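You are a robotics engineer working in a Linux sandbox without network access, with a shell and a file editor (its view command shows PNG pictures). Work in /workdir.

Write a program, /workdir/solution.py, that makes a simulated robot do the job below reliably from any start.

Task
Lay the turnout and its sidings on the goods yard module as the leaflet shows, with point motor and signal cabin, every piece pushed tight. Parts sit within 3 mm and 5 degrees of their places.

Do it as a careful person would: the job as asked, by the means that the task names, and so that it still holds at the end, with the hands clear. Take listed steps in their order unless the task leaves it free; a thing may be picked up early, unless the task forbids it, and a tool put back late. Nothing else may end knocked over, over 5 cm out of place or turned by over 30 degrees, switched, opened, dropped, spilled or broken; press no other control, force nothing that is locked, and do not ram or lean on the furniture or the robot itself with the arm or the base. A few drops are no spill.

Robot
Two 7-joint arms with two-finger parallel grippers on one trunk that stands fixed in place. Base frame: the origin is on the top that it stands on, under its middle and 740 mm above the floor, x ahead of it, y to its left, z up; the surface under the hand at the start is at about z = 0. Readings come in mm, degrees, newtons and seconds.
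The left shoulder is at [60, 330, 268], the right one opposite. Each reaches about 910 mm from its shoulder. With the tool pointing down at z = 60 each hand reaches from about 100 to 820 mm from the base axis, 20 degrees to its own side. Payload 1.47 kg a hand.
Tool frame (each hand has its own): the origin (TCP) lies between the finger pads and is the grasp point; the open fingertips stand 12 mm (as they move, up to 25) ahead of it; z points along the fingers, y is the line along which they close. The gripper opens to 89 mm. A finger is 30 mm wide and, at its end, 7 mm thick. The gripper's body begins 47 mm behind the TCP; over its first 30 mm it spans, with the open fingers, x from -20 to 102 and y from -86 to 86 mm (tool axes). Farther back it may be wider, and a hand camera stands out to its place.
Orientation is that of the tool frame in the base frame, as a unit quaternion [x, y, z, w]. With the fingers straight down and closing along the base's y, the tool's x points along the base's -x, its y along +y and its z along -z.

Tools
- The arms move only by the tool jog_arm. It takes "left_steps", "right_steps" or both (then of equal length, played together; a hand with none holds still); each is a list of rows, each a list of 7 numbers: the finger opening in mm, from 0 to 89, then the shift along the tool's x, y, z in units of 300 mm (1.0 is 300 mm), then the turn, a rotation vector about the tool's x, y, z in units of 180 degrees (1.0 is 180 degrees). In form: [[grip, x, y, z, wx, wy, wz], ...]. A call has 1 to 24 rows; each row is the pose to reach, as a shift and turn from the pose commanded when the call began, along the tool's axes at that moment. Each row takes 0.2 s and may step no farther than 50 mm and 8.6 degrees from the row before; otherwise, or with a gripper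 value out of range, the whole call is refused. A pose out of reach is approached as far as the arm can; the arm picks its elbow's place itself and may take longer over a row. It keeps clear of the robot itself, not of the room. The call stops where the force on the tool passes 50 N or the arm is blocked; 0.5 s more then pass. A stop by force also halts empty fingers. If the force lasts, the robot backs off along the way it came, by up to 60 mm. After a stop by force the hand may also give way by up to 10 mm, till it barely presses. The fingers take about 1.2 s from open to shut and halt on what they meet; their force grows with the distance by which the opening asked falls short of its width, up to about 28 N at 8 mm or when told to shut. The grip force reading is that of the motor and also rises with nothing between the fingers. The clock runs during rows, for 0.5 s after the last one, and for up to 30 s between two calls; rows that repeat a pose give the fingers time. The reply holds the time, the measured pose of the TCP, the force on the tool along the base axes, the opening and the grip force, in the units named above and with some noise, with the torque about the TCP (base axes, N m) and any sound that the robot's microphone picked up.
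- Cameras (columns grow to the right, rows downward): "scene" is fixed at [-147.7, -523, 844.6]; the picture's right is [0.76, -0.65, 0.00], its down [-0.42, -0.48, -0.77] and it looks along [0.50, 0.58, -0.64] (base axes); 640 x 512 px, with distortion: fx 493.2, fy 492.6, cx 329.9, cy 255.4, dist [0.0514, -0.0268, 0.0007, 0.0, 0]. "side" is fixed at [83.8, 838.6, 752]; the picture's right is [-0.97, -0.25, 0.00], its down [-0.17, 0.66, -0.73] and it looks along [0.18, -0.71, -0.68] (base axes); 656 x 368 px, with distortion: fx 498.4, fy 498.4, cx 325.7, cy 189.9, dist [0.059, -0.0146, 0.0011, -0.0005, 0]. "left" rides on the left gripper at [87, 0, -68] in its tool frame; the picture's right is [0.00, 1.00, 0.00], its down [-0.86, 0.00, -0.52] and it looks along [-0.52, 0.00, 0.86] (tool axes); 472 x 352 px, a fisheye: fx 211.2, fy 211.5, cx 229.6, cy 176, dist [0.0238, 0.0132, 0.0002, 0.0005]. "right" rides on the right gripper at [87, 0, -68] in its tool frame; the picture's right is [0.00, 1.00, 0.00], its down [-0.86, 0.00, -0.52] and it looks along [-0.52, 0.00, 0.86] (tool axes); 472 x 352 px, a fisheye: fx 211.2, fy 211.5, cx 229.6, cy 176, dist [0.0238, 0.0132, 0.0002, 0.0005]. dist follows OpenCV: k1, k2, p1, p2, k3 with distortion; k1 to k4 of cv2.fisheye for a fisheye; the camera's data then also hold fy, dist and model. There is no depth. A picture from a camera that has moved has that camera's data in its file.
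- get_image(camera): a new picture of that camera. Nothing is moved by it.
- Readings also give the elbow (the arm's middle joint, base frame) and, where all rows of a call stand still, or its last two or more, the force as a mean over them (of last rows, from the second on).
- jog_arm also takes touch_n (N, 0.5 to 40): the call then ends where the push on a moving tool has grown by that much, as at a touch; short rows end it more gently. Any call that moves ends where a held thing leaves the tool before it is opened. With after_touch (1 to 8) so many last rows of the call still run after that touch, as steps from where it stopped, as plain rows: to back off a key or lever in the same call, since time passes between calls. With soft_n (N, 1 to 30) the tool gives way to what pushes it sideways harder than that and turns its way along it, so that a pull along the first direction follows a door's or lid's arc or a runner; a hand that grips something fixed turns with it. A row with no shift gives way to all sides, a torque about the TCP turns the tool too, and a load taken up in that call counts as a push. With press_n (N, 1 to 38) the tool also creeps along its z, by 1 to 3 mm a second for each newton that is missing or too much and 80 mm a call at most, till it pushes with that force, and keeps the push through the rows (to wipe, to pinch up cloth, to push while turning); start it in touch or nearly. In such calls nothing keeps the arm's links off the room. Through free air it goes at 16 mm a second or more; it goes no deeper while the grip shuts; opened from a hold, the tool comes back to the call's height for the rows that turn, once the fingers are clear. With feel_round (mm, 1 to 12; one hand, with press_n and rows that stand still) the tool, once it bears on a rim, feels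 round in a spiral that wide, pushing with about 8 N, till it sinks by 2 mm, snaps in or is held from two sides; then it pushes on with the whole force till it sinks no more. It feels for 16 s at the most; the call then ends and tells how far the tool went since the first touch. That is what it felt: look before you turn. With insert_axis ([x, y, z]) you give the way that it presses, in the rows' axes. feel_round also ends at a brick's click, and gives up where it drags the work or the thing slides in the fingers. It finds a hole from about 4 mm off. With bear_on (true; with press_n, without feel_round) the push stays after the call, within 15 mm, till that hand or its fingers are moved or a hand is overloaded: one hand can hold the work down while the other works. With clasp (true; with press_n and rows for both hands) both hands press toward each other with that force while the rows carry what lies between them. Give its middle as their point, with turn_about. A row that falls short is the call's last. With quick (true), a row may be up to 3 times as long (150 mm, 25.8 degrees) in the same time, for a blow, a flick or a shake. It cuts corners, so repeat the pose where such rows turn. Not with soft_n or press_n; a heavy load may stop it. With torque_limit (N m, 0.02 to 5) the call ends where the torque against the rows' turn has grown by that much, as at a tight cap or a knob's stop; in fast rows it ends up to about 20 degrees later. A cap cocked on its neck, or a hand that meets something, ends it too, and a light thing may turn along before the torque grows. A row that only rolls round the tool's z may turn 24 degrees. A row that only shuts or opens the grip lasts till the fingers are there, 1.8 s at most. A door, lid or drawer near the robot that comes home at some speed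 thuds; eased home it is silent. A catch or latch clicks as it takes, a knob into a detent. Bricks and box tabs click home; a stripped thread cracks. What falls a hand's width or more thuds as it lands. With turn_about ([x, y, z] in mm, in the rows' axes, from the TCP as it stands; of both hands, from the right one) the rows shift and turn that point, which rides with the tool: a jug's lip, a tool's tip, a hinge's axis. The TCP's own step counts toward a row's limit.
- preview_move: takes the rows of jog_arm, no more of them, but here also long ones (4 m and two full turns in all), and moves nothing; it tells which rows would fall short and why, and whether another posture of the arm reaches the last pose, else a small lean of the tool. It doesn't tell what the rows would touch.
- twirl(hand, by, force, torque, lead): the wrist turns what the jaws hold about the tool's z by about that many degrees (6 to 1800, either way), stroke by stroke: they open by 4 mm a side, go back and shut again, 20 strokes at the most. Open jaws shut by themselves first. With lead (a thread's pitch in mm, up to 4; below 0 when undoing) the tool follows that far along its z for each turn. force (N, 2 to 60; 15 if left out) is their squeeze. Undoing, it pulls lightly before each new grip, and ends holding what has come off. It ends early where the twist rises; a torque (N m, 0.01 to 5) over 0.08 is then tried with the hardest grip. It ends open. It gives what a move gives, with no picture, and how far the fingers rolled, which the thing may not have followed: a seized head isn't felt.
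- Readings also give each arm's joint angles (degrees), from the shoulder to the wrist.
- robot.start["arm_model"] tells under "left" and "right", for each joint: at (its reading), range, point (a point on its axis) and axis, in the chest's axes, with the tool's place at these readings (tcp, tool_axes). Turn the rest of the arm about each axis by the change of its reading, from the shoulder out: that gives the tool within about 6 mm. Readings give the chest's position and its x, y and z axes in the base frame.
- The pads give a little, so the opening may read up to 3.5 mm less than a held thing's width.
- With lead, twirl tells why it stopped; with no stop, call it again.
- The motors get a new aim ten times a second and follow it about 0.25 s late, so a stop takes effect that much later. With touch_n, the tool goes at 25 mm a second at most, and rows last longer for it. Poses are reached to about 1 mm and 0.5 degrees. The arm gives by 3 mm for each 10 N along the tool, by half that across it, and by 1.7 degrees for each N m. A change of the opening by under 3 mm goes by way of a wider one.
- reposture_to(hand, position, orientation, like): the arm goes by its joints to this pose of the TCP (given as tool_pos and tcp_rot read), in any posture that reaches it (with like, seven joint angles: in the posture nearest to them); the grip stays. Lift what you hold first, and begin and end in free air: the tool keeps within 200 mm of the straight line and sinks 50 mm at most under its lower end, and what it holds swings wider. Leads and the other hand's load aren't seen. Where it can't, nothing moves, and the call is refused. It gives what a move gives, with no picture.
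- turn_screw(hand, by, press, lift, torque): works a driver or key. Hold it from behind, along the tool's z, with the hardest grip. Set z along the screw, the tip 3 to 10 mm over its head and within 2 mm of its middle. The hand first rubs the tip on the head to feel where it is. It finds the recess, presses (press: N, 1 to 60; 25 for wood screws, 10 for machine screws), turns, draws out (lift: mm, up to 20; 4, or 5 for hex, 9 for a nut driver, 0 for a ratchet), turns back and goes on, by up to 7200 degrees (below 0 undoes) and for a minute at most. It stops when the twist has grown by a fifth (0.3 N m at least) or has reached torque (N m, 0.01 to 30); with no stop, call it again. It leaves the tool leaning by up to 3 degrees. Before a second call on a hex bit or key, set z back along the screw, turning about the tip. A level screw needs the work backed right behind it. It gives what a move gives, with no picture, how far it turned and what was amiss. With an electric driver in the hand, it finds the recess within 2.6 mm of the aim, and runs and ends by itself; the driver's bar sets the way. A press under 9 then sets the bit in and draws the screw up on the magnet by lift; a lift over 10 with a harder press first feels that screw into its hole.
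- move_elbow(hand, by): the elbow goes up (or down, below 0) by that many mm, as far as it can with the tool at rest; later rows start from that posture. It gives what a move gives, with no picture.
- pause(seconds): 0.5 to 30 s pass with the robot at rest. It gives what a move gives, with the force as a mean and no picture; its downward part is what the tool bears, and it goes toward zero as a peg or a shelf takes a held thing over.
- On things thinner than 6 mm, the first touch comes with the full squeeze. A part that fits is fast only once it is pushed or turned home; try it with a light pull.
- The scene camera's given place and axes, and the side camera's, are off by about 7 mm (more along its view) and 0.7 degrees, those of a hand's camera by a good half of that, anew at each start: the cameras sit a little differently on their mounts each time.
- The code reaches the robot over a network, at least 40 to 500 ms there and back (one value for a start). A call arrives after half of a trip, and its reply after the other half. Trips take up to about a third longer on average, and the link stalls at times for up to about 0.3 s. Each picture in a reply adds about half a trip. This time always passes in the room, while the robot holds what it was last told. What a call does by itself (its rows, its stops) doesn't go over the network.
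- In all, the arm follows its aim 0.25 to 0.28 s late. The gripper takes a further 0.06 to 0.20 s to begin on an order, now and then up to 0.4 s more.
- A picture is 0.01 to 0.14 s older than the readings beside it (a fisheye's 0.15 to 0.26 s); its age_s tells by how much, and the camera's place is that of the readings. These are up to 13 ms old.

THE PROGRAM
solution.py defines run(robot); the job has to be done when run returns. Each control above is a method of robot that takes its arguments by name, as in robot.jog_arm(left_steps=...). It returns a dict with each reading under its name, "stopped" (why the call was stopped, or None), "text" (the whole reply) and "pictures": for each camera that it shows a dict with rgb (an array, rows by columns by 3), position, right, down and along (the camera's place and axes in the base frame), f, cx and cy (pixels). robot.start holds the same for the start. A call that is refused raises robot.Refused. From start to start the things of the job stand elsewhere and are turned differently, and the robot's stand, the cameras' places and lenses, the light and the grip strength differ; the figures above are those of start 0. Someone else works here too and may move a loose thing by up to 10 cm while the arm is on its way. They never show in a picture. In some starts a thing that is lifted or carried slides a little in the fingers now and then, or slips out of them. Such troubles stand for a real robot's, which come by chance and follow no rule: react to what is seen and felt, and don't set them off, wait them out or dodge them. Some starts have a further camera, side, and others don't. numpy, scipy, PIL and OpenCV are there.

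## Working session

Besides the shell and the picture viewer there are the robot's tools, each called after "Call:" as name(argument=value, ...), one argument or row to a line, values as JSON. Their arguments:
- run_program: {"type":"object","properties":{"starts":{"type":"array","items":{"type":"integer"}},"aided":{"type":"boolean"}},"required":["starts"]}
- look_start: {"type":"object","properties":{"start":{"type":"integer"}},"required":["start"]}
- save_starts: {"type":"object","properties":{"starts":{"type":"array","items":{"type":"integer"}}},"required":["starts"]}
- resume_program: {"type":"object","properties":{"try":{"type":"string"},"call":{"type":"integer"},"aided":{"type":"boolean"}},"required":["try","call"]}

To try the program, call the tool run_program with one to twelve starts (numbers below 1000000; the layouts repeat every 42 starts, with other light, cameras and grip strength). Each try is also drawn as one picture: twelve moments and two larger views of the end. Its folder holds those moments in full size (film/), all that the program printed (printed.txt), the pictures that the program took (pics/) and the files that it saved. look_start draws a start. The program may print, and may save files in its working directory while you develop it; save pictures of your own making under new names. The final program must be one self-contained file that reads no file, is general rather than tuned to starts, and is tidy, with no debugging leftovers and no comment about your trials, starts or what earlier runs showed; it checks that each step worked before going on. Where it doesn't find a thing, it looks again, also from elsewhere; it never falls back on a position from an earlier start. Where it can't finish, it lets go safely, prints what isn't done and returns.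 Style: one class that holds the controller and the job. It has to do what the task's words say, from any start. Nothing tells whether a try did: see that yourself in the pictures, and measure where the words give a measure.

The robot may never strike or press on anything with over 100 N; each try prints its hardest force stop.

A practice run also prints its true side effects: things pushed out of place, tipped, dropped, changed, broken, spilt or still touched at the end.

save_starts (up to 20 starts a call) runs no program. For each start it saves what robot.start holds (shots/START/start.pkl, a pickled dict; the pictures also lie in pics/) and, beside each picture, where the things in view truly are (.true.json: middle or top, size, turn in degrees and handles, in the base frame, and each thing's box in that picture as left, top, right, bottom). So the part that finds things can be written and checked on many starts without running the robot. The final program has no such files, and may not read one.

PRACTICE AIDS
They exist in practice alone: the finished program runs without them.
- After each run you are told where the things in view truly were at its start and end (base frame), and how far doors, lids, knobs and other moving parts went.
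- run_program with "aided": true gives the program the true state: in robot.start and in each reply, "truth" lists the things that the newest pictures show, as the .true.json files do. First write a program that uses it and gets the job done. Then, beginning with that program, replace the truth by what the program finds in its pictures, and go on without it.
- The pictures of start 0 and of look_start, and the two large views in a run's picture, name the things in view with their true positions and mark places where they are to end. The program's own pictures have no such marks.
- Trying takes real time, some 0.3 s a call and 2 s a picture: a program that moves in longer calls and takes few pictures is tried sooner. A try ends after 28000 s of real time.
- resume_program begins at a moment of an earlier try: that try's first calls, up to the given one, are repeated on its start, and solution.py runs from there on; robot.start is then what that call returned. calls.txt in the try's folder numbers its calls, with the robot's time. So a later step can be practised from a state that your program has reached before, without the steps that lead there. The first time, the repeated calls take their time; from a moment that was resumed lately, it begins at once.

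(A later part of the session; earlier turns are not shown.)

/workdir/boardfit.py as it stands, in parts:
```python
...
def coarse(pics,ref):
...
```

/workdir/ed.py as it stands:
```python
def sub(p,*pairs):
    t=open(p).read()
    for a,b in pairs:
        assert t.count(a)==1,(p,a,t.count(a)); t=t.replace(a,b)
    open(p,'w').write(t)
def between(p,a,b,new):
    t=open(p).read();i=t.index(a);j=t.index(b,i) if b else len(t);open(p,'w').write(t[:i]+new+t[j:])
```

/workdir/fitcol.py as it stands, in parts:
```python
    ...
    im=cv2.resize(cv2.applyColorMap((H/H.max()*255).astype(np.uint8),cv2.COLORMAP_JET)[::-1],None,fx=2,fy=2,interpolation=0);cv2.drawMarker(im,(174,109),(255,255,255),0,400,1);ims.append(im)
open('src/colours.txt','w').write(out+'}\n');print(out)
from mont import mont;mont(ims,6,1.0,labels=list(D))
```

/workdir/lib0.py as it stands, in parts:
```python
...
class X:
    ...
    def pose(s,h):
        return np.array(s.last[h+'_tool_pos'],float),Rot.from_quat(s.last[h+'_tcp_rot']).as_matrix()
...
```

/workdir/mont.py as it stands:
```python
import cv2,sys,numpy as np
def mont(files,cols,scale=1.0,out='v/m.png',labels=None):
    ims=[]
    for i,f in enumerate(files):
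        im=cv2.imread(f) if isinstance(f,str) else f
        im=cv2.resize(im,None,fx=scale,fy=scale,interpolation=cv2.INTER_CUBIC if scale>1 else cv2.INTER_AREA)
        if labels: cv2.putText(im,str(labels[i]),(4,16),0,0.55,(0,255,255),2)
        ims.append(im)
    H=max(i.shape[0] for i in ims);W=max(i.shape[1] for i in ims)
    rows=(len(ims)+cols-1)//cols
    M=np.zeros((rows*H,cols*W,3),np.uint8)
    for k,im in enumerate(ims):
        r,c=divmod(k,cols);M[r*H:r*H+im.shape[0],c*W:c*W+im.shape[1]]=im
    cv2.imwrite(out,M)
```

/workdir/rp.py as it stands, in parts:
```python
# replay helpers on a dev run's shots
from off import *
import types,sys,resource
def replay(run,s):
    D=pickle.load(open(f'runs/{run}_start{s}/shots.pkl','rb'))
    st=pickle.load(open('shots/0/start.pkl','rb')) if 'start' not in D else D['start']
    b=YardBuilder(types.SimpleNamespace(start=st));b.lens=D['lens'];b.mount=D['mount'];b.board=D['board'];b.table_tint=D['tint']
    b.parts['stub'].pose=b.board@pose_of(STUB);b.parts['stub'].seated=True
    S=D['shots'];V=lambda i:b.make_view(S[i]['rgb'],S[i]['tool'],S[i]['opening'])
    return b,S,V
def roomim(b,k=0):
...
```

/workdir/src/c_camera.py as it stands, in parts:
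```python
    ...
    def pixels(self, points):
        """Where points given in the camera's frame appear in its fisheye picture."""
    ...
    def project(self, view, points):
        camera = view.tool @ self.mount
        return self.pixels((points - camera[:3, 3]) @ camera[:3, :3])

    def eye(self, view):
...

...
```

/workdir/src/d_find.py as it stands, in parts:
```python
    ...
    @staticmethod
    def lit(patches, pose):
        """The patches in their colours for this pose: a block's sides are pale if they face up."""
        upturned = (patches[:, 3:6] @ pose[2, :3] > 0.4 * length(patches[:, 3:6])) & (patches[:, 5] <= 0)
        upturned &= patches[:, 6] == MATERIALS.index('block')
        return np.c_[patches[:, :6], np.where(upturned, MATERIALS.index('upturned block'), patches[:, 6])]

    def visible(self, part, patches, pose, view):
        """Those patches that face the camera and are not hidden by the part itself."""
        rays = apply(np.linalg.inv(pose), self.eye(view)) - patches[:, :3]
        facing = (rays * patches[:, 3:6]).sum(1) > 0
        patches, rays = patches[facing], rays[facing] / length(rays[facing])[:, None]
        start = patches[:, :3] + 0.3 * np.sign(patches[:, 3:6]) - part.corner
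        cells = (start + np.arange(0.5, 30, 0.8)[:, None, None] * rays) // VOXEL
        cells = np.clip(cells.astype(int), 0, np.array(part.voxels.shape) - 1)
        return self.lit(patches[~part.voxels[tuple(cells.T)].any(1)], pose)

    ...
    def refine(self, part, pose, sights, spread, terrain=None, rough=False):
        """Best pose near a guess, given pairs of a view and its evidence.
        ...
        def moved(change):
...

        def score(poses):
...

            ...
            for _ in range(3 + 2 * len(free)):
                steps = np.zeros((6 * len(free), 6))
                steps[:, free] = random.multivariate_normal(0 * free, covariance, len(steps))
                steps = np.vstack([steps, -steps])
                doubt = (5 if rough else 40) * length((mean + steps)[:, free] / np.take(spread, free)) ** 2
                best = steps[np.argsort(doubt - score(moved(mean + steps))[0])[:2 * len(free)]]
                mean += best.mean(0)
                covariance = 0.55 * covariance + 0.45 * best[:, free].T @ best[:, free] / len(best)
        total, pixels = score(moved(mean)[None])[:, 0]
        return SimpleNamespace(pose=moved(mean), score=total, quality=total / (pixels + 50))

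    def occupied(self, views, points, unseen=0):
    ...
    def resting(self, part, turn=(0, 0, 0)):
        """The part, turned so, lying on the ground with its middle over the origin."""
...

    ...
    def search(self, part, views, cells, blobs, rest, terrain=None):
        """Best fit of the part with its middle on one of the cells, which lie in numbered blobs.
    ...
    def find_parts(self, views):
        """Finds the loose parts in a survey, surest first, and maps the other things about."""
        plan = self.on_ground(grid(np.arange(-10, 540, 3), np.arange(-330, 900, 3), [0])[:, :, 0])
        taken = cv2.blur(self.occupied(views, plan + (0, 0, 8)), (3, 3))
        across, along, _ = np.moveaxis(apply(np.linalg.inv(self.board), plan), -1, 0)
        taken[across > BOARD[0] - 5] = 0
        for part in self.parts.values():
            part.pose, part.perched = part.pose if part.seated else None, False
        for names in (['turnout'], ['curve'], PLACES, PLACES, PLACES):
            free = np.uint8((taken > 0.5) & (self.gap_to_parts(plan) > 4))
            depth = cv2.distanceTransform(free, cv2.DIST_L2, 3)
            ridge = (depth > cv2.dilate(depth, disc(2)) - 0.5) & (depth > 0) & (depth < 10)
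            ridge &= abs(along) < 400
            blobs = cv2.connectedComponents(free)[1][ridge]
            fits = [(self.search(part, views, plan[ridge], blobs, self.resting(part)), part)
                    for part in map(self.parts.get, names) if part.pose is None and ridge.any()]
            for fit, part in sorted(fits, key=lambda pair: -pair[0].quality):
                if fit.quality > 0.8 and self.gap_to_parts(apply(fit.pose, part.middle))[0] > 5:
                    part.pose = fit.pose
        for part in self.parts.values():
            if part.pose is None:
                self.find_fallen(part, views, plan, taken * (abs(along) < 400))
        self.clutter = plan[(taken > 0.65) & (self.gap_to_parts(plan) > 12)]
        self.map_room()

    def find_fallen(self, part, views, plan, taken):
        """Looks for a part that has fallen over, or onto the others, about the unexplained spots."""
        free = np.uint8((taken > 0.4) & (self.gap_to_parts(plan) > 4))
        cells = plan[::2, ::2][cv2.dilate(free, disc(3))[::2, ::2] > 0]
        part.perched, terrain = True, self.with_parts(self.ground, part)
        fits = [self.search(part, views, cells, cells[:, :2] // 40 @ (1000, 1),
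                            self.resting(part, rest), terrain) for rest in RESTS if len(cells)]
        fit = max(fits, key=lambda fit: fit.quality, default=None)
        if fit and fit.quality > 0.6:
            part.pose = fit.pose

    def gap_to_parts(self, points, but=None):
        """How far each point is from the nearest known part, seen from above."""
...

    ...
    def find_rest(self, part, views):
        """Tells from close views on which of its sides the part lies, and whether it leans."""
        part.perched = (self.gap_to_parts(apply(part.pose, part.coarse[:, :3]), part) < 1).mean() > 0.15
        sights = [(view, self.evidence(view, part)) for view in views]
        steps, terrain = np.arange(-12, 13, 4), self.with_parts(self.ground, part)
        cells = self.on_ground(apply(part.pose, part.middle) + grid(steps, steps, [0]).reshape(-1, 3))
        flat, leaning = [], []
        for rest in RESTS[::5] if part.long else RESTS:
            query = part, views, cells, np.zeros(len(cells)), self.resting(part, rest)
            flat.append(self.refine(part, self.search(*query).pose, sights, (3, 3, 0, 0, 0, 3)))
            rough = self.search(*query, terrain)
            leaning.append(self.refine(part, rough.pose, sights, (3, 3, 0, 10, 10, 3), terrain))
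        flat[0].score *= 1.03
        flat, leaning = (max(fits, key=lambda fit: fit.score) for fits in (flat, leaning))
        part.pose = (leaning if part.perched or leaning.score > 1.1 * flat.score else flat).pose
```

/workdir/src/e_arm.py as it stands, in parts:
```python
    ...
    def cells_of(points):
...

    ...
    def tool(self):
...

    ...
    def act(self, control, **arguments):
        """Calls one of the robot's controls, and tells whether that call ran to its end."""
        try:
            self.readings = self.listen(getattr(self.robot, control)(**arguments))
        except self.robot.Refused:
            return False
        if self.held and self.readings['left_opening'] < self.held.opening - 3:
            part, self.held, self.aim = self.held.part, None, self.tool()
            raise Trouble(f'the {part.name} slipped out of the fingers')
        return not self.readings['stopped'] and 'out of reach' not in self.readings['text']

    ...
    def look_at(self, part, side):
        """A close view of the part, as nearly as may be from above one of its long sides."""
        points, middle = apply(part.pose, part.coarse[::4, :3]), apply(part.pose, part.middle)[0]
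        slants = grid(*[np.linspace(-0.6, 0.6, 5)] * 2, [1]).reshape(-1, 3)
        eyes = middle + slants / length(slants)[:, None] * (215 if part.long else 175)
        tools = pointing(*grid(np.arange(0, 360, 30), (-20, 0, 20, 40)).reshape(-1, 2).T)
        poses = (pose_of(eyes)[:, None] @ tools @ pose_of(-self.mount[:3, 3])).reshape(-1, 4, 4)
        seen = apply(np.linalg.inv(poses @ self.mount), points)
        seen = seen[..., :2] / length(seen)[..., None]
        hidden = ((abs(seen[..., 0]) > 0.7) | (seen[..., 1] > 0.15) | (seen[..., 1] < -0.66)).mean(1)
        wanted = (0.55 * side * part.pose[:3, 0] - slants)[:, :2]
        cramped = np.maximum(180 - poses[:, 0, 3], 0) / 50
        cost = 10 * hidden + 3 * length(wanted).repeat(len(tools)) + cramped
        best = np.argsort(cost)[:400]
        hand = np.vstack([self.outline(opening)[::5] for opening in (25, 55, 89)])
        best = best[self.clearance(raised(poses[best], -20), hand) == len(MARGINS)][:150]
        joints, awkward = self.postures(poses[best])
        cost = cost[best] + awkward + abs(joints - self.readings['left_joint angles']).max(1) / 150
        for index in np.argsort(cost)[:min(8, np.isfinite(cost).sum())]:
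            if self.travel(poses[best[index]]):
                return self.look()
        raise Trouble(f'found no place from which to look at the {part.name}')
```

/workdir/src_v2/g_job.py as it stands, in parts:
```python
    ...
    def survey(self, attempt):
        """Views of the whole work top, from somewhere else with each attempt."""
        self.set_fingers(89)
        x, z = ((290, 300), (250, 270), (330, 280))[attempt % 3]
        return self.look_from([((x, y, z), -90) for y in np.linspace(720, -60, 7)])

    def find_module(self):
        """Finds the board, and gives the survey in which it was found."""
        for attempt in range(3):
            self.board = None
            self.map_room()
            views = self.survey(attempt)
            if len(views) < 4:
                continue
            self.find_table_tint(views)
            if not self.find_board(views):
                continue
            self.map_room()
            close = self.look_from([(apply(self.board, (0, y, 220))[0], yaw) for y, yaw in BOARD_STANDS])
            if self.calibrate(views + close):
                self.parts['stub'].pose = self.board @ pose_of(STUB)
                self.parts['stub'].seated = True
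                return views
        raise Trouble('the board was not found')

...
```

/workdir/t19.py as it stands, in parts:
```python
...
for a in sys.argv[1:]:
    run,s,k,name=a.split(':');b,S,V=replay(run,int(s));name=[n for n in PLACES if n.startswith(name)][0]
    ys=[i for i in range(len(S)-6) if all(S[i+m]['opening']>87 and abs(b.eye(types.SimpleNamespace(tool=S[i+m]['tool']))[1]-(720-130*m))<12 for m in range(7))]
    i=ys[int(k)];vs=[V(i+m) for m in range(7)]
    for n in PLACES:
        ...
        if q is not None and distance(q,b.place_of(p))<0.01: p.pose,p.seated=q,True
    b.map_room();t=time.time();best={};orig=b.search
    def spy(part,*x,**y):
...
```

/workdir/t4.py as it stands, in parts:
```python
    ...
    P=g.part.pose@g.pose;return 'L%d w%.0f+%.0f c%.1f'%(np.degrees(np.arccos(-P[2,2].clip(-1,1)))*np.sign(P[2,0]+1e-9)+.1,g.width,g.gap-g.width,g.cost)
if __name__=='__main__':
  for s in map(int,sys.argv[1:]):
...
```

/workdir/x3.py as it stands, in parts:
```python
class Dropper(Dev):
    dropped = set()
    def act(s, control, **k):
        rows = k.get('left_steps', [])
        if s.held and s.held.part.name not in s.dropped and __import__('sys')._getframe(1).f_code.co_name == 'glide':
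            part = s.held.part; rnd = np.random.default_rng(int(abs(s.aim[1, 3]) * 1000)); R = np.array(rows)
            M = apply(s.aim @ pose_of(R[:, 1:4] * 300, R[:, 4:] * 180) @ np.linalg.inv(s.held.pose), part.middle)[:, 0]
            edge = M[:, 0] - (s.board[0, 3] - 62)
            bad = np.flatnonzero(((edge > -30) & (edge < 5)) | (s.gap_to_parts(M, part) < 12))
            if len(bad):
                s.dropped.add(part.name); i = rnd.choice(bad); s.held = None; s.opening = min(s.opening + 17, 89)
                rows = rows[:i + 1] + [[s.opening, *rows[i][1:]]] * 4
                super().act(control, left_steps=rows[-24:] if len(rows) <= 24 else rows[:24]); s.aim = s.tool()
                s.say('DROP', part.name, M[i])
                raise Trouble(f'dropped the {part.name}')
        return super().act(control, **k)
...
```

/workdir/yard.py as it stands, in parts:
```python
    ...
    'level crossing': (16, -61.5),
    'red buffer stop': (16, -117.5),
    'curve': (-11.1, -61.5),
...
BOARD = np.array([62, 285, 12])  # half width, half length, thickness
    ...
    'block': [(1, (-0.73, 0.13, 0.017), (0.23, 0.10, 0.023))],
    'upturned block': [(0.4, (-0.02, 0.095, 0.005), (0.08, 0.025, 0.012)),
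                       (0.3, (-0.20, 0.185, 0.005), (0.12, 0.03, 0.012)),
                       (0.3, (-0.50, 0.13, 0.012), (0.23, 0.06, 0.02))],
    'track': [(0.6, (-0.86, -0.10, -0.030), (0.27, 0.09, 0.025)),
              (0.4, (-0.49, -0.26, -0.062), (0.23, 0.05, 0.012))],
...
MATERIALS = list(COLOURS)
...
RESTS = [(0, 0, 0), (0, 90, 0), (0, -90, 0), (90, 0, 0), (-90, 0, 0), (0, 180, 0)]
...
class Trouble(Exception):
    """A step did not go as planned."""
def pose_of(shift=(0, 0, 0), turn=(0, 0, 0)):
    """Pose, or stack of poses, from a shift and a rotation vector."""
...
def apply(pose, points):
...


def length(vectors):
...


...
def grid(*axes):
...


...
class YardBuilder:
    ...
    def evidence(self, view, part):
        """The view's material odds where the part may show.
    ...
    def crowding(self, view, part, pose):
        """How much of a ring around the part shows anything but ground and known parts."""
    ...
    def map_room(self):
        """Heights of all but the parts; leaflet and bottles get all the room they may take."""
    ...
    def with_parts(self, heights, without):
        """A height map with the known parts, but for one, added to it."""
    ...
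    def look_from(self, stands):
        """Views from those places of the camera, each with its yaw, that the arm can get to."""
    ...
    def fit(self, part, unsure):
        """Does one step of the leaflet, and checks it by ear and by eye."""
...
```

View /workdir/v/m.png

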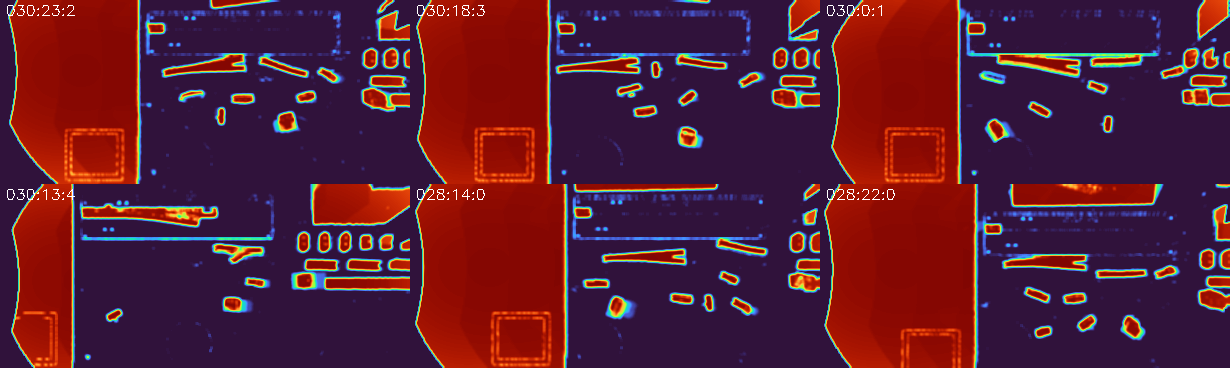

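```bash
cd /workdir; python - <<'E'
from ed import *
sub('src/colours.txt',("""    'upturned block': [(0.4, (-0.02, 0.095, 0.005), (0.08, 0.025, 0.012)),
                       (0.3, (-0.20, 0.185, 0.005), (0.12, 0.03, 0.012)),
                       (0.3, (-0.50, 0.13, 0.012), (0.23, 0.06, 0.02))],
""","""    'plywood': [(0.7, (-0.03, 0.10, 0.005), (0.09, 0.03, 0.012)),
                (0.3, (-0.40, 0.13, 0.012), (0.23, 0.06, 0.02))],
    'underside': [(0.6, (-0.22, 0.19, 0.005), (0.12, 0.03, 0.012)),
                  (0.4, (-0.73, 0.17, 0.017), (0.23, 0.10, 0.023))],
"""))
between('src/d_find.py',"    def lit(patches, pose):","    def visible(",'''    def lit(patches, pose):
        """The patches in their colours for this pose: a block's sides are pale if they face up."""
        patches, block = patches.copy(), patches[:, 6] == MATERIALS.index('block')
        upturned = patches[:, 3:6] @ pose[2, :3] > 0.35 * length(patches[:, 3:6])
        patches[block & upturned & (patches[:, 5] == 0), 6] = MATERIALS.index('plywood')
        patches[block & (patches[:, 5] < 0), 6] = MATERIALS.index('underside')
        return patches

''')
sub('src/d_find.py',("if fit.quality > 0.8 and self.gap","if fit.quality > 1.3 and self.gap"),
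("self.find_fallen(part, views, plan, taken * (abs(along) < 400))","self.find_fallen(part, views, plan, taken * (abs(along + 50) < BOARD[1] + 50))"),
("np.uint8((taken > 0.4) & (self.gap_to_parts(plan) > 4))","np.uint8((taken > 0.2) & (self.gap_to_parts(plan) > 4))"),
)
between('src/d_find.py',"        flat, leaning = [], []",None,'''        uneven = np.ptp(terrain[self.cells_of(apply(part.pose, part.coarse[:, :3]))]) > 5
        flat, leaning = [], []
        for rest in RESTS[::5] if part.long else RESTS:
            query = part, views, cells, np.zeros(len(cells)), self.resting(part, rest)
            flat.append(self.refine(part, self.search(*query).pose, sights, (3, 3, 0, 0, 0, 3)))
            rough, lean = (self.search(*query, terrain), 10) if uneven else (flat[-1], 4)
            leaning.append(self.refine(part, rough.pose, sights, (3, 3, 0, lean, lean, 3), terrain))
        flat[0].score *= 1.03
        flat, leaning = (max(fits, key=lambda fit: fit.score) for fits in (flat, leaning))
        part.pose = (leaning if leaning.score > 1.07 * flat.score else flat).pose
''')
sub('src/e_arm.py',("        wanted = (0.55 * side * part.pose[:3, 0] - slants)[:, :2]\n","        across = min(part.pose[:3, :3:2].T, key=lambda axis: abs(axis[2]))\n        wanted = (0.55 * side * across - slants)[:, :2]\n"))
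E
export OMP_NUM_THREADS=1; (timeout 570 python t19.py 030:23:2:fee 030:18:3:fee 030:13:3:lev 030:13:2:tur > /tmp/a.txt 2>&1 &  timeout 570 python t19.py 030:0:1:fee 030:13:4:red 030:13:1:fee > /tmp/b.txt 2>&1; wait); cat /tmp/a.txt /tmp/b.txt | cut -c1-300; grep -E "^DROP|^REST|^GRASP|^DRAG" runs/030_start13/log.txt | head -16 | cut -c1-110; ls -d runs/027*
```

```text
030:23:2:fee 3 42s [253. 321.  12.] up[-1.   -0.01 -0.06] clutter 21642 missing []
   flat ['0.5@363,-210'] odd ['1.5@358,-200', '2.1@253,321', '1.6@253,324', '0.5@248,-214', '0.8@252,-211', '1.0@253,321']
   rest 9s [252. 321.  11.] up[-1.  0.  0.] False q1.29 crowd 0.00
030:18:3:fee 4 43s [270. 238.  13.] up[ 0.79  0.02 -0.61] clutter 22354 missing []
   flat ['0.6@249,-226'] odd ['0.9@361,-209', '1.9@272,246', '2.4@270,238', '1.9@269,251', '1.9@274,236', '2.0@276,251']
   rest 9s [270. 238.  13.] up[ 0.91 -0.02 -0.42] False q2.58 crowd 0.00
030:13:3:lev 10 10s [354. 323.   8.] up[0. 0. 1.] clutter 13688 missing []
   flat ['1.9@354,323'] odd []
   rest 9s [354. 324.   8.] up[0. 0. 1.] False q2.43 crowd 0.23
030:13:2:tur 10 12s [359. 446.   8.] up[0. 0. 1.] clutter 13607 missing []
   flat ['2.2@359,446'] odd []
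   rest 6s [359. 445.   8.] up[0. 0. 1.] False q2.18 crowd 0.01
030:0:1:fee 3 53s [307. 379.  12.] up[-1.   -0.04 -0.02] clutter 21640 missing []
   flat ['1.0@254,-226'] odd ['1.0@365,-207', '1.7@307,379', '1.1@306,378', '0.7@245,-220', '1.5@439,-237', '0.0@370,-210']
030:13:4:red 10 44s [361. -10.  20.] up[ 0.11 -0.57  0.81] clutter 13546 missing []
   flat ['1.2@363,-14'] odd ['1.2@363,-13', '1.3@361,-10', '0.9@362,-15', '1.3@358,-13', '1.3@361,-12', '0.6@316,200']
030:13:1:fee 10 12s [378. 545.  20.] up[0. 0. 1.] clutter 13652 missing []
   flat ['2.2@378,545'] odd []
   rest 15s [379. 545.  20.] up[0. 0. 1.] False q2.18 crowd 0.08
GRASP fee(253.7 511.1 -2.2) yaw 88 lean 0 w22.0 o36.0 cost1.3 [  0.  -32.   10.1] to [455.8 582.1]
DROP feeder [379.6 547.3  36.8]
REST [0.0, 0.0, 1.0] [379.  544.9  19.8] False
GRASP fee(378.9 548.2 -0.6) yaw -91 lean 0 w22.0 o36.0 cost1.9 [  0. -32.  12.] to [455.8 582.1]
GRASP fee(455.6 553.6 0.0) yaw -90 lean 0 w22.0 o31.0 cost1.4 [ -0.  -24.9  10. ] to [455.8 608.1]
GRASP tur(330.4 477.6 -7.3) yaw -102 lean 0 w33.9 o42.9 cost3.0 [  -5.4 -137.9    9. ] to [455.8 518.1]
DROP turnout [358.  446.7  31.9]
REST [0.0, 0.0, 1.0] [358.6 445.1   7.8] False
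DRAG tur(351.0 465.7 0.9)
REST [0.0, 0.0, 1.0] [325.7 446.9   7.8] False
GRASP tur(316.6 466.9 5.3) yaw -89 lean 0 w33.9 o47.9 cost2.8 [  -5.4 -137.9    9. ] to [455.8 518.1]
GRASP tur(443.2 403.1 0.0) yaw 90 lean 0 w23.2 o32.2 cost1.4 [ -0.3 -24.9   9.1] to [455.8 544.1]
GRASP lev(212.6 351.2 -20.0) yaw -110 lean -30 w22.0 o36.0 cost2.7 [ -0.  -28.2  13.2] to [455.8 280.1]
DROP level crossing [352.4 319.4  31.6]
REST [0.0, 0.0, 1.0] [354.2 323.7   8.1] False
GRASP lev(354.6 327.0 -8.4) yaw 82 lean -15 w22.0 o28.0 cost5.0 [ -0.  -36.9  13.8] to [455.8 280.1]
runs/027_start0
runs/027_start13
runs/027_start18
runs/027_start23
```

```bash
cd /workdir; cat > t22.py <<'E'
from rp import *
from mont import mont
np.set_printoptions(suppress=True,precision=2,linewidth=200)
def overlay(b,S,V,p,pose,i,R=45):
    v=V(i);c=b.project(v,apply(pose,p.middle))[0];K=300/(2*R)
    M=np.array([[K,0,150-K*c[0]],[0,K,150-K*c[1]]]);im=cv2.warpAffine(S[i]['rgb'][...,::-1],M,(300,300),flags=cv2.INTER_CUBIC);raw=im.copy()
    pt=b.visible(p,p.medium,pose,v);px=(b.project(v,apply(pose,pt[:,:3]))-c)*K+150
    for (x,y),m in zip(px.astype(int),pt[:,6].astype(int)): cv2.circle(im,(x,y),1,[int(q) for q in np.random.default_rng(m).integers(60,255,3)],-1)
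    return raw,im
if __name__=='__main__':
    b,S,V=replay('030',18);p=b.parts['feeder'];b.map_room();vs=[V(43),V(44)];sights=[(v,b.evidence(v,p)) for v in vs];ims=[]
    for rest,yaw in (((0,180,0),14),((0,170,0),14),((0,190,0),14),((0,-115,0),14)):
        f=max((b.refine(p,pose_of((268,239,0),(0,0,y))@b.resting(p,rest),sights,(3,3,0,0,0,3)) for y in (yaw,yaw+180)),key=lambda f:f.score)
        print(rest,f.score,f.quality,apply(f.pose,p.middle));o=overlay(b,S,V,p,f.pose,43);ims+=[o[1]]
    ims.append(o[0])
    b,S,V=replay('030',13);p=b.parts['red buffer stop'];b.map_room()
    ys=[i for i in range(len(S)-6) if all(S[i+m]['opening']>87 and abs(b.eye(types.SimpleNamespace(tool=S[i+m]['tool']))[1]-(720-130*m))<12 for m in range(7))]
    i=ys[4];ids=[i+3,i+4,i+5];vs=[V(k) for k in ids];b.parts['curve'].pose=S[i+7]['poses']['curve'];p.perched=True;T=b.with_parts(b.ground,p)
    cells=grid(np.arange(310,335,3),np.arange(175,200,3),[0]).reshape(-1,3);fs=[]
    for rest in RESTS:
        f=b.search(p,vs,cells,np.zeros(len(cells)),b.resting(p,rest),T);fs.append(f);print(rest,'%.2f'%f.quality,f.score,apply(f.pose,p.middle),f.pose[2,:3],[round(b.crowding(v,p,f.pose),2) for v in vs])
    f=max(fs,key=lambda f:f.quality)
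    for k in ids[:2]: ims+=list(overlay(b,S,V,p,f.pose,k,30))
    mont(ims,5,1)
E
export OMP_NUM_THREADS=1; python t22.py
```

```text
(0, 180, 0) 6213.6045 1.3405037 [[271.8  238.66  11.68]]
(0, 170, 0) 5850.3535 1.1668396 [[271.37 238.44  13.22]]
(0, 190, 0) 6078.528 1.2829338 [[270.07 238.14  10.13]]
(0, -115, 0) 12659.053 2.6048415 [[270.31 238.    12.57]]
(0, 0, 0) 1.40 2341.191 [[321.41 183.68  19.64]] [ 0.25 -0.36  0.9 ] [np.float64(0.0), np.float64(0.0), np.float64(0.0)]
(0, 90, 0) 0.65 687.2678 [[319.27 193.61  29.46]] [-0.03 -0.98  0.22] [np.float64(0.03), np.float64(0.07), np.float64(0.15)]
(0, -90, 0) 1.43 663.0524 [[316.39 197.49  35.12]] [-0.24 -0.64  0.73] [np.float64(0.06), np.float64(0.05), np.float64(0.19)]
(90, 0, 0) 0.16 450.70715 [[311.7  197.61  24.55]] [0.13 0.96 0.26] [np.float64(0.05), np.float64(0.04), np.float64(0.13)]
(-90, 0, 0) 0.62 972.369 [[310.51 196.21  30.37]] [-0.19 -0.98  0.09] [np.float64(0.01), np.float64(0.02), np.float64(0.22)]
(0, 180, 0) 0.65 533.0679 [[310.86 191.33  23.85]] [ 0.03  1.   -0.09] [np.float64(0.01), np.float64(0.05), np.float64(0.08)]
```

View /workdir/v/m.png

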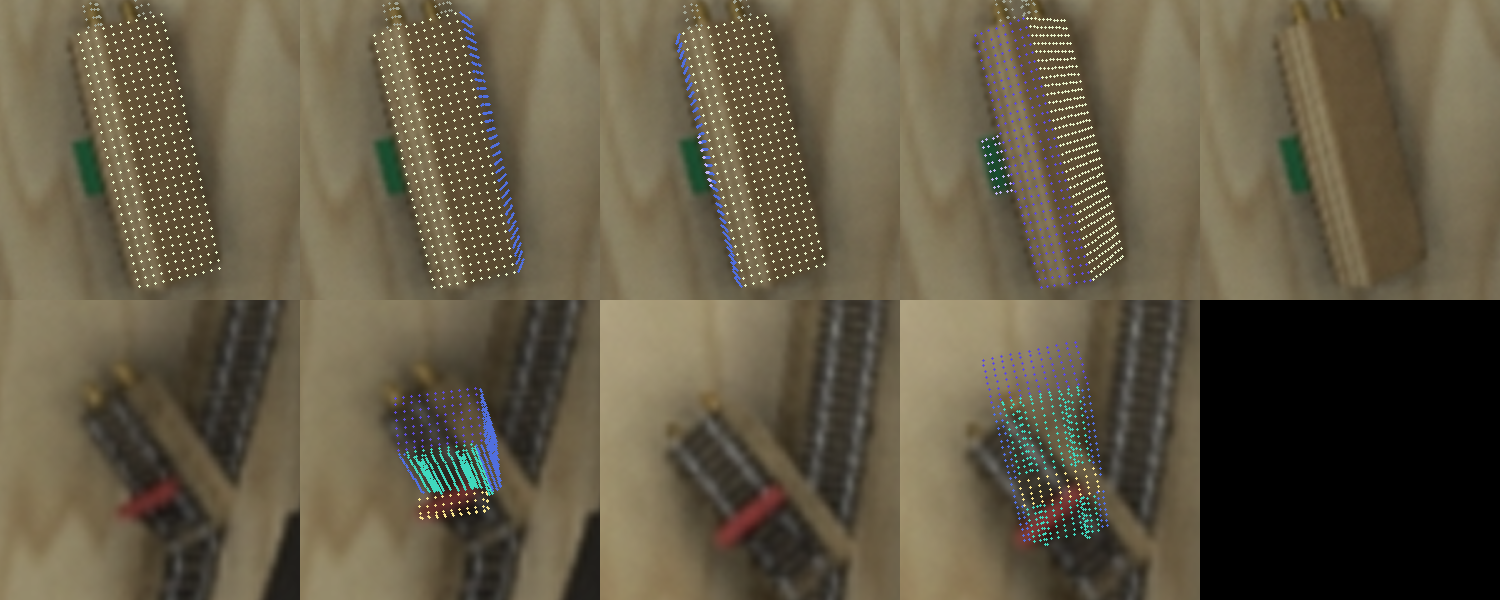

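```bash
cd /workdir; python - <<'E'
from ed import *
sub('src/d_find.py',("""        total, pixels = score(moved(mean)[None])[:, 0]
        return SimpleNamespace(pose=moved(mean), score=total, quality=total / (pixels + 50))
""","""        (total, _), pixels = score(np.array([moved(mean), pose]))
        return SimpleNamespace(pose=moved(mean), score=total, quality=total / (pixels.max() + 50))
"""))
sub('t19.py',("    i=ys[int(k)];","    b.map_room();b.find_parts([V(ys[0]+m) for m in range(7)])\n    i=ys[int(k)];"))
E
grep -E "^DROP|^FOUND|TROUBLE|^==" runs/027_start*/log.txt | sed -E 's/runs.027_start//; s/.log.txt//; s/FOUND.*/F/' | cut -c1-60 | tr '\n' ';' | sed -E 's/;[0-9]+:/;/g' | cut -c1-2500
export OMP_NUM_THREADS=1; (timeout 570 python t19.py 030:13:4:red 030:13:9:red > /tmp/a.txt 2>&1 &  timeout 570 python t19.py 027:23:-1:fee 027:0:-1:fee > /tmp/b.txt 2>&1; wait); echo; cat /tmp/a.txt /tmp/b.txt | cut -c1-300
```

```text
0:F;== feeder;DROP feeder [455.1 346.7 101.2];TROUBLE dropped the feeder;F;== feeder;TROUBLE found no grip on the feeder;F;F;F;== feeder;TROUBLE found no grip on the feeder;F;== feeder;DROP feeder [454.3 550.5  74.4];TROUBLE dropped the feeder;F;== feeder;TROUBLE found no way to carry the feeder;F;== feeder;== turnout;DROP turnout [453.  390.   94.9];TROUBLE dropped the turnout;F;== turnout;TROUBLE found no grip on the turnout;F;== turnout;TROUBLE found no grip on the turnout;F;== turnout;TROUBLE found no grip on the turnout;F;== turnout;TROUBLE found no grip on the turnout;F;== feeder;DROP feeder [226.9 -62.   81.1];TROUBLE dropped the feeder;F;== feeder;== turnout;DROP turnout [431.9 215.   75.2];TROUBLE dropped the turnout;F;== turnout;== level crossing;DROP level crossing [346.4  82.7  89. ];TROUBLE dropped the level crossing;F;== level crossing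;== red buffer stop;DROP red buffer stop [454.3  -0.1  73.8];TROUBLE dropped the red buffer stop;F;== red buffer stop;== curve;DROP curve [407.9 -20.6  89.7];TROUBLE dropped the curve;F;F;== curve;TROUBLE found no grip on the curve;F;F;== curve;TROUBLE the curve is not where it was;F;== feeder;TROUBLE found no way to the feeder;F;== feeder;TROUBLE the feeder slipped out of the fingers;F;== feeder;== turnout;DROP turnout [436.2 210.1  87.6];TROUBLE dropped the turnout;F;== turnout;TROUBLE found no grip on the turnout;F;== turnout;TROUBLE found no grip on the turnout;F;== turnout;TROUBLE found no grip on the turnout;F;== turnout;TROUBLE found no grip on the turnout;

030:13:4:red 10 56s [361. -12.  14.] up[-0.07 -0.27  0.96] clutter 13546 missing []
   flat ['1.0@325,182'] odd ['0.5@363,-13', '0.2@361,-10', '-0.4@362,-15', '0.6@358,-13', '0.7@361,-12', '-0.0@316,193']
030:13:9:red 10 58s [468. 230.  29.] up[-0.04 -0.5   0.86] clutter 14775 missing []
   flat ['0.8@324,183'] odd ['0.8@473,224', '0.3@479,200', '0.4@479,202', '0.3@315,200', '0.9@468,230', '0.4@485,195']
   rest 14s [482. 249.  23.] up[1. 0. 0.] False q1.42 crowd 0.39
027:23:-1:fee 7 14s [456. 376.  20.] up[0. 0. 1.] clutter 21553 missing []
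   flat [] odd []
027:0:-1:fee 5 62s [517. 394.  24.] up[ 0.85 -0.43  0.3 ] clutter 21786 missing []
   flat ['0.5@250,-225'] odd ['0.3@366,-207', '1.4@516,388', '1.4@517,394', '-0.2@246,-207', '0.5@436,-235', '0.9@513,402']
```

```bash
cd /workdir; python - <<'E'
from ed import *
sub('src/d_find.py',("""        for part in self.parts.values():
            part.pose, part.perched = part.pose if part.seated else None, False
""","""        last_seen = {name: part.pose for name, part in self.parts.items()}
        for part in self.parts.values():
            part.pose, part.perched = part.pose if part.seated else None, False
"""),
("""            if part.pose is None:
                self.find_fallen(part, views, plan, taken * (abs(along + 50) < BOARD[1] + 50))
""","""            if part.pose is None:
                near = last_seen[part.name] is None or length(
                    (plan - apply(last_seen[part.name], part.middle))[..., :2]) < 130
                self.find_fallen(part, views, plan, taken * near * (along < BOARD[1]))
"""))
sub('src/e_arm.py',("""            part, self.held, self.aim = self.held.part, None, self.tool()
            raise Trouble(f'the {part.name} slipped out of the fingers')
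""","""            grip, self.held, self.aim = self.held, None, self.tool()
            grip.part.pose = self.aim @ np.linalg.inv(grip.pose)
            raise Trouble(f'the {grip.part.name} slipped out of the fingers')
"""))
sub('x3.py',("s.held = None; s.opening","g = s.held; s.held = None; s.opening"),("s.aim = s.tool()\n","s.aim = s.tool(); part.pose = s.aim @ np.linalg.inv(g.pose)\n"))
sub('t19.py',("run,s,k,name=a.split(':')","run,s,k,name,x,y=a.split(':')"),("    b.map_room();t=time.time()","    b.parts[name].pose=pose_of((float(x),float(y),0))@b.resting(b.parts[name])\n    b.map_room();t=time.time()"))
E
export OMP_NUM_THREADS=1; (timeout 570 python t19.py 030:13:4:red:329:190  027:0:1:fee:455:347 027:13:3:tur:453:390 > /tmp/a.txt 2>&1 &  timeout 570 python t19.py 027:18:5:cur:408:-20 027:23:3:tur:436:210 030:0:1:fee:340:370 > /tmp/b.txt 2>&1; wait); echo; cat /tmp/a.txt /tmp/b.txt | cut -c1-300
```

```text
030:13:4:red:329:190 10 33s [322. 184.  20.] up[ 0.25 -0.36  0.9 ] clutter 13675 missing []
   flat ['1.0@325,182'] odd ['1.3@322,184', '0.5@313,196', '0.6@315,188', '0.2@323,193', '0.7@308,194', '-0.0@316,193']
   rest 18s [323. 185.  20.] up[ 0.44 -0.34  0.83] True q1.42 crowd 0.02
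027:0:1:fee:455:347 5 35s [515. 389.  24.] up[-0.98  0.    0.22] clutter 21728 missing []
   flat ['0.4@251,-226'] odd ['-0.1@360,305', '1.4@515,389', '1.1@523,392', '1.1@517,390', '1.2@517,391', '0.9@520,400']
027:13:3:tur:453:390 7 11s [354. 439.   8.] up[0. 0. 1.] clutter 13617 missing []
   flat ['1.8@354,439'] odd []
   rest 11s [354. 438.   8.] up[0. 0. 1.] False q2.56 crowd 0.09
027:18:5:cur:408:-20 8 38s [339.  30.  10.] up[-0.12  0.03 -0.99] clutter 21381 missing []
   flat ['-0.0@455,102'] odd ['0.0@339,37', '2.1@340,36', '2.1@341,31', '2.7@338,30', '2.1@336,47', '2.8@339,30']
   rest 6s [338.  29.   9.] up[-0.  0. -1.] False q2.89 crowd 0.06
027:23:3:tur:436:210 7 14s [363. 246.   8.] up[0. 0. 1.] clutter 21628 missing []
   flat ['2.0@363,246'] odd []
   rest 12s [360. 246.  15.] up[ 0.24 -0.01  0.97] False q2.48 crowd 0.01
030:0:1:fee:340:370 3 30s [307. 379.  12.] up[-1.   -0.04 -0.02] clutter 21640 missing []
   flat ['0.3@350,-202'] odd ['0.0@360,252', '1.7@307,379', '1.1@306,378', '0.0@312,353', '-0.0@305,389', '-0.1@297,350']
```

```bash
cd /workdir; python - <<'E'
from ed import *
sub('src/g_job.py',("""        return self.look_from([((x, y, z), -90) for y in np.linspace(720, -60, 7)])
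""","""        views = self.look_from([((x, y, z), -90) for y in np.linspace(720, -60, 7)])
        if len(views) < 4:
            raise Trouble('the work top could not be surveyed')
        return views
"""),("""            if len(views) < 4:
                continue
""",""))
E
python build.py dev.py x3.py
```

```text
(no output)
```

Call:
run_program(
  starts=[23,0,13,18],
)

```text
start 23: the program ran to its end; ended at 765 s after 259 calls; force stops 0; side effects: none; picture: runs/031_start23/film.png
truly, at the start (base frame, mm): feeder track section middle [164.0, 341.0, 10.0], turned 26.0 degrees; turnout section middle [328.0, 287.0, 9.0], turned 10.0 degrees; level crossing section middle [244.0, 171.0, 9.0], turned 2.0 degrees; red buffer stop middle [249.0, -19.0, 13.0], turned 15.0 degrees; curved track section middle [339.0, 48.0, 9.0], turned -10.0 degrees; concrete buffer stop middle [316.0, -82.0, 14.0], turned -33.0 degrees; point motor middle [192.0, 240.0, 9.0], turned 177.0 degrees; signal cabin middle [183.0, 39.0, 23.0], turned 104.0 degrees; oil bottle middle [437.0, 536.0, 36.0], turned -90.0 degrees; swab tube middle [437.0, 591.0, 43.0], turned -90.0 degrees; rail cleaner bottle middle [437.0, 652.0, 48.0], turned -90.0 degrees; goods yard leaflet middle [642.0, 64.0, 133.0], turned -83.0 degrees; grey cleaning caddy middle [187.0, 615.0, 12.0], turned -90.0 degrees; pier footing middle [365.0, -212.0, 11.0], turned -91.0 degrees; stone abutment middle [250.0, -214.0, 31.0], turned 94.0 degrees; red polishing cloth middle [478.0, 821.0, 21.0]
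truly, at the end (base frame, mm): feeder track section middle [279.0, 331.0, 9.0], turned -169.0 degrees; turnout section middle [328.0, 287.0, 9.0], turned 10.0 degrees; level crossing section middle [244.0, 171.0, 9.0], turned 2.0 degrees; red buffer stop middle [249.0, -19.0, 13.0], turned 15.0 degrees; curved track section middle [339.0, 48.0, 9.0], turned -10.0 degrees; concrete buffer stop middle [316.0, -82.0, 14.0], turned -33.0 degrees; point motor middle [192.0, 240.0, 9.0], turned 177.0 degrees; signal cabin middle [183.0, 39.0, 23.0], turned 104.0 degrees; oil bottle middle [437.0, 536.0, 36.0], turned -90.0 degrees; swab tube middle [437.0, 591.0, 43.0], turned -90.0 degrees; grey cleaning caddy middle [187.0, 615.0, 12.0], turned -90.0 degrees; goods yard leaflet middle [642.0, 64.0, 133.0], turned -83.0 degrees; track deck middle [242.0, -457.0, 8.0], turned -90.0 degrees; rail cleaner bottle middle [437.0, 652.0, 48.0], turned -90.0 degrees; girder span middle [297.0, -393.0, 8.0], turned -92.0 degrees
Looking again: found no way to the feeder.
Looking again: dropped the feeder.
Looking again: found no grip on the feeder.
Looking again: found no grip on the feeder.
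Looking again: found no grip on the feeder.
Looking again: found no grip on the feeder.
Looking again: found no grip on the feeder.
Giving up: the feeder could not be fitted.
Not done: feeder, turnout, level crossing, red buffer stop, curve, concrete buffer stop, point motor, signal cabin.

start 0: the program ran to its end; ended at 709 s after 262 calls; force stops 0; side effects: none; picture: runs/031_start0/film.png
truly, at the start (base frame, mm): feeder track section middle [220.0, 350.0, 10.0], turned 13.0 degrees; turnout section middle [342.0, 245.0, 9.0], turned -4.0 degrees; level crossing section middle [212.0, 241.0, 9.0], turned -29.0 degrees; red buffer stop middle [279.0, 68.0, 13.0], turned -21.0 degrees; curved track section middle [357.0, 11.0, 9.0], turned 10.0 degrees; concrete buffer stop middle [321.0, -154.0, 14.0], turned 13.0 degrees; point motor middle [169.0, 41.0, 9.0], turned 175.0 degrees; signal cabin middle [157.0, 371.0, 23.0], turned -145.0 degrees; oil bottle middle [437.0, 536.0, 36.0], turned -90.0 degrees; viaduct leaflet middle [684.0, -457.0, 133.0], turned -90.0 degrees; swab tube middle [437.0, 591.0, 43.0], turned -90.0 degrees; rail cleaner bottle middle [437.0, 652.0, 48.0], turned -90.0 degrees; pier footing middle [365.0, -337.0, 11.0], turned -93.0 degrees; pier footing middle [365.0, -274.0, 11.0], turned -91.0 degrees; pier cap middle [365.0, -399.0, 9.0], turned -87.0 degrees; pier footing middle [365.0, -213.0, 11.0], turned -91.0 degrees
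truly, at the end (base frame, mm): feeder track section middle [302.0, 378.0, 9.0], turned 171.0 degrees; turnout section middle [342.0, 245.0, 9.0], turned -4.0 degrees; level crossing section middle [212.0, 241.0, 9.0], turned -29.0 degrees; red buffer stop middle [279.0, 68.0, 13.0], turned -21.0 degrees; curved track section middle [357.0, 11.0, 9.0], turned 10.0 degrees; concrete buffer stop middle [321.0, -154.0, 14.0], turned 13.0 degrees; point motor middle [169.0, 41.0, 9.0], turned 175.0 degrees; signal cabin middle [157.0, 371.0, 23.0], turned -145.0 degrees; oil bottle middle [437.0, 536.0, 36.0], turned -90.0 degrees; swab tube middle [437.0, 591.0, 43.0], turned -90.0 degrees; grey cleaning caddy middle [187.0, 615.0, 12.0], turned -90.0 degrees; rail cleaner bottle middle [437.0, 652.0, 48.0], turned -90.0 degrees; goods yard leaflet middle [659.0, 104.0, 133.0], turned -92.0 degrees; track deck middle [242.0, -457.0, 8.0], turned -90.0 degrees; girder span middle [297.0, -394.0, 8.0], turned -93.0 degrees
Looking again: dropped the feeder.
Looking again: found no grip on the feeder.
Looking again: found no grip on the feeder.
Looking again: found no grip on the feeder.
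Looking again: found no grip on the feeder.
Looking again: found no grip on the feeder.
Looking again: found no grip on the feeder.
Giving up: the feeder could not be fitted.
Not done: feeder, turnout, level crossing, red buffer stop, curve, concrete buffer stop, point motor, signal cabin.

start 13: the program ran to its end; ended at 1556 s after 431 calls; force stops 1, the hardest at 50 N; side effects: yard feeder on the floor; picture: runs/031_start13/film.png
truly, at the start (base frame, mm): feeder track section middle [253.0, 511.0, 10.0], turned -3.0 degrees; turnout section middle [329.0, 477.0, 9.0], turned -7.0 degrees; level crossing section middle [213.0, 351.0, 9.0], turned -20.0 degrees; red buffer stop middle [244.0, 207.0, 13.0], turned 30.0 degrees; curved track section middle [344.0, 184.0, 9.0], turned 3.0 degrees; concrete buffer stop middle [246.0, 136.0, 14.0], turned -9.0 degrees; point motor middle [142.0, 553.0, 9.0], turned -62.0 degrees; signal cabin middle [184.0, 201.0, 23.0], turned -93.0 degrees; pier footing middle [365.0, -12.0, 11.0], turned -91.0 degrees; stone abutment middle [250.0, -14.0, 31.0], turned 94.0 degrees; pier footing middle [365.0, -74.0, 11.0], turned -91.0 degrees; girder span middle [297.0, -65.0, 8.0], turned -92.0 degrees; pier footing middle [365.0, -136.0, 11.0], turned -93.0 degrees; pier cap middle [365.0, -199.0, 9.0], turned -87.0 degrees; girder span middle [297.0, -193.0, 8.0], turned -92.0 degrees; goods yard leaflet middle [668.0, 330.0, 133.0], turned -92.0 degrees
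truly, at the end (base frame, mm): feeder track section middle [-417.0, 708.0, -731.0], turned -51.0 degrees; turnout section middle [329.0, 477.0, 9.0], turned -7.0 degrees; level crossing section middle [213.0, 351.0, 9.0], turned -20.0 degrees; red buffer stop middle [244.0, 207.0, 13.0], turned 30.0 degrees; curved track section middle [344.0, 184.0, 9.0], turned 3.0 degrees; concrete buffer stop middle [246.0, 136.0, 14.0], turned -9.0 degrees; point motor middle [142.0, 553.0, 9.0], turned -62.0 degrees; signal cabin middle [184.0, 201.0, 23.0], turned -93.0 degrees; girder span middle [297.0, -193.0, 8.0], turned -92.0 degrees; pier footing middle [365.0, -136.0, 11.0], turned -93.0 degrees; girder span middle [297.0, -65.0, 8.0], turned -92.0 degrees; stone abutment middle [250.0, -14.0, 31.0], turned 94.0 degrees; pier footing middle [365.0, -74.0, 11.0], turned -91.0 degrees; pier cap middle [365.0, -199.0, 9.0], turned -87.0 degrees; track deck middle [242.0, -257.0, 8.0], turned -90.0 degrees; pier footing middle [365.0, -12.0, 11.0], turned -91.0 degrees
Looking again: dropped the feeder.
Looking again: found no grip on the feeder.
Looking again: found no grip on the feeder.
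Looking again: found no grip on the feeder.
Looking again: found no grip on the feeder.
Looking again: something else was taken for the feeder.
Looking again: the feeder was not found.
Giving up: the feeder could not be fitted.
Not done: feeder, turnout, level crossing, red buffer stop, curve, concrete buffer stop, point motor, signal cabin.

start 18: the program ran to its end; ended at 1572 s after 553 calls; force stops 0; side effects: none; picture: runs/031_start18/film.png
truly, at the start (base frame, mm): feeder track section middle [192.0, 317.0, 10.0], turned -7.0 degrees; turnout section middle [330.0, 336.0, 9.0], turned 6.0 degrees; level crossing section middle [206.0, 195.0, 9.0], turned 10.0 degrees; red buffer stop middle [245.0, 66.0, 13.0], turned 40.0 degrees; curved track section middle [350.0, 25.0, 9.0], turned 0.0 degrees; concrete buffer stop middle [299.0, -115.0, 14.0], turned 31.0 degrees; point motor middle [332.0, 155.0, 9.0], turned 4.0 degrees; signal cabin middle [137.0, 64.0, 23.0], turned -105.0 degrees; oil bottle middle [437.0, 536.0, 36.0], turned -90.0 degrees; swab tube middle [437.0, 591.0, 43.0], turned -90.0 degrees; rail cleaner bottle middle [437.0, 652.0, 48.0], turned -90.0 degrees; goods yard leaflet middle [653.0, 203.0, 133.0], turned -95.0 degrees; pier footing middle [365.0, -213.0, 11.0], turned -91.0 degrees; grey cleaning caddy middle [187.0, 615.0, 12.0], turned -90.0 degrees; stone abutment middle [250.0, -214.0, 31.0], turned 94.0 degrees; pier footing middle [365.0, -274.0, 11.0], turned -91.0 degrees
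truly, at the end (base frame, mm): feeder track section middle [252.0, 415.0, 11.0], turned -59.0 degrees; turnout section middle [330.0, 336.0, 9.0], turned 6.0 degrees; level crossing section middle [206.0, 195.0, 9.0], turned 10.0 degrees; red buffer stop middle [245.0, 66.0, 13.0], turned 40.0 degrees; curved track section middle [350.0, 25.0, 9.0], turned 0.0 degrees; concrete buffer stop middle [299.0, -115.0, 14.0], turned 31.0 degrees; point motor middle [332.0, 155.0, 9.0], turned 4.0 degrees; signal cabin middle [137.0, 64.0, 23.0], turned -105.0 degrees; grey cleaning caddy middle [187.0, 615.0, 12.0], turned -90.0 degrees; oil bottle middle [437.0, 536.0, 36.0], turned -90.0 degrees; swab tube middle [437.0, 591.0, 43.0], turned -90.0 degrees; rail cleaner bottle middle [437.0, 652.0, 48.0], turned -90.0 degrees; track deck middle [242.0, -457.0, 8.0], turned -90.0 degrees; girder span middle [297.0, -394.0, 8.0], turned -93.0 degrees
Looking again: the fingers did not get down to the feeder.
Looking again: the fingers did not get down to the feeder.
Looking again: dropped the feeder.
Looking again: found no grip on the feeder.
Looking again: found no grip on the feeder.
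Looking again: found no grip on the feeder.
Looking again: found no grip on the feeder.
Giving up: the feeder could not be fitted.
Not done: feeder, turnout, level crossing, red buffer stop, curve, concrete buffer stop, point motor, signal cabin.
```

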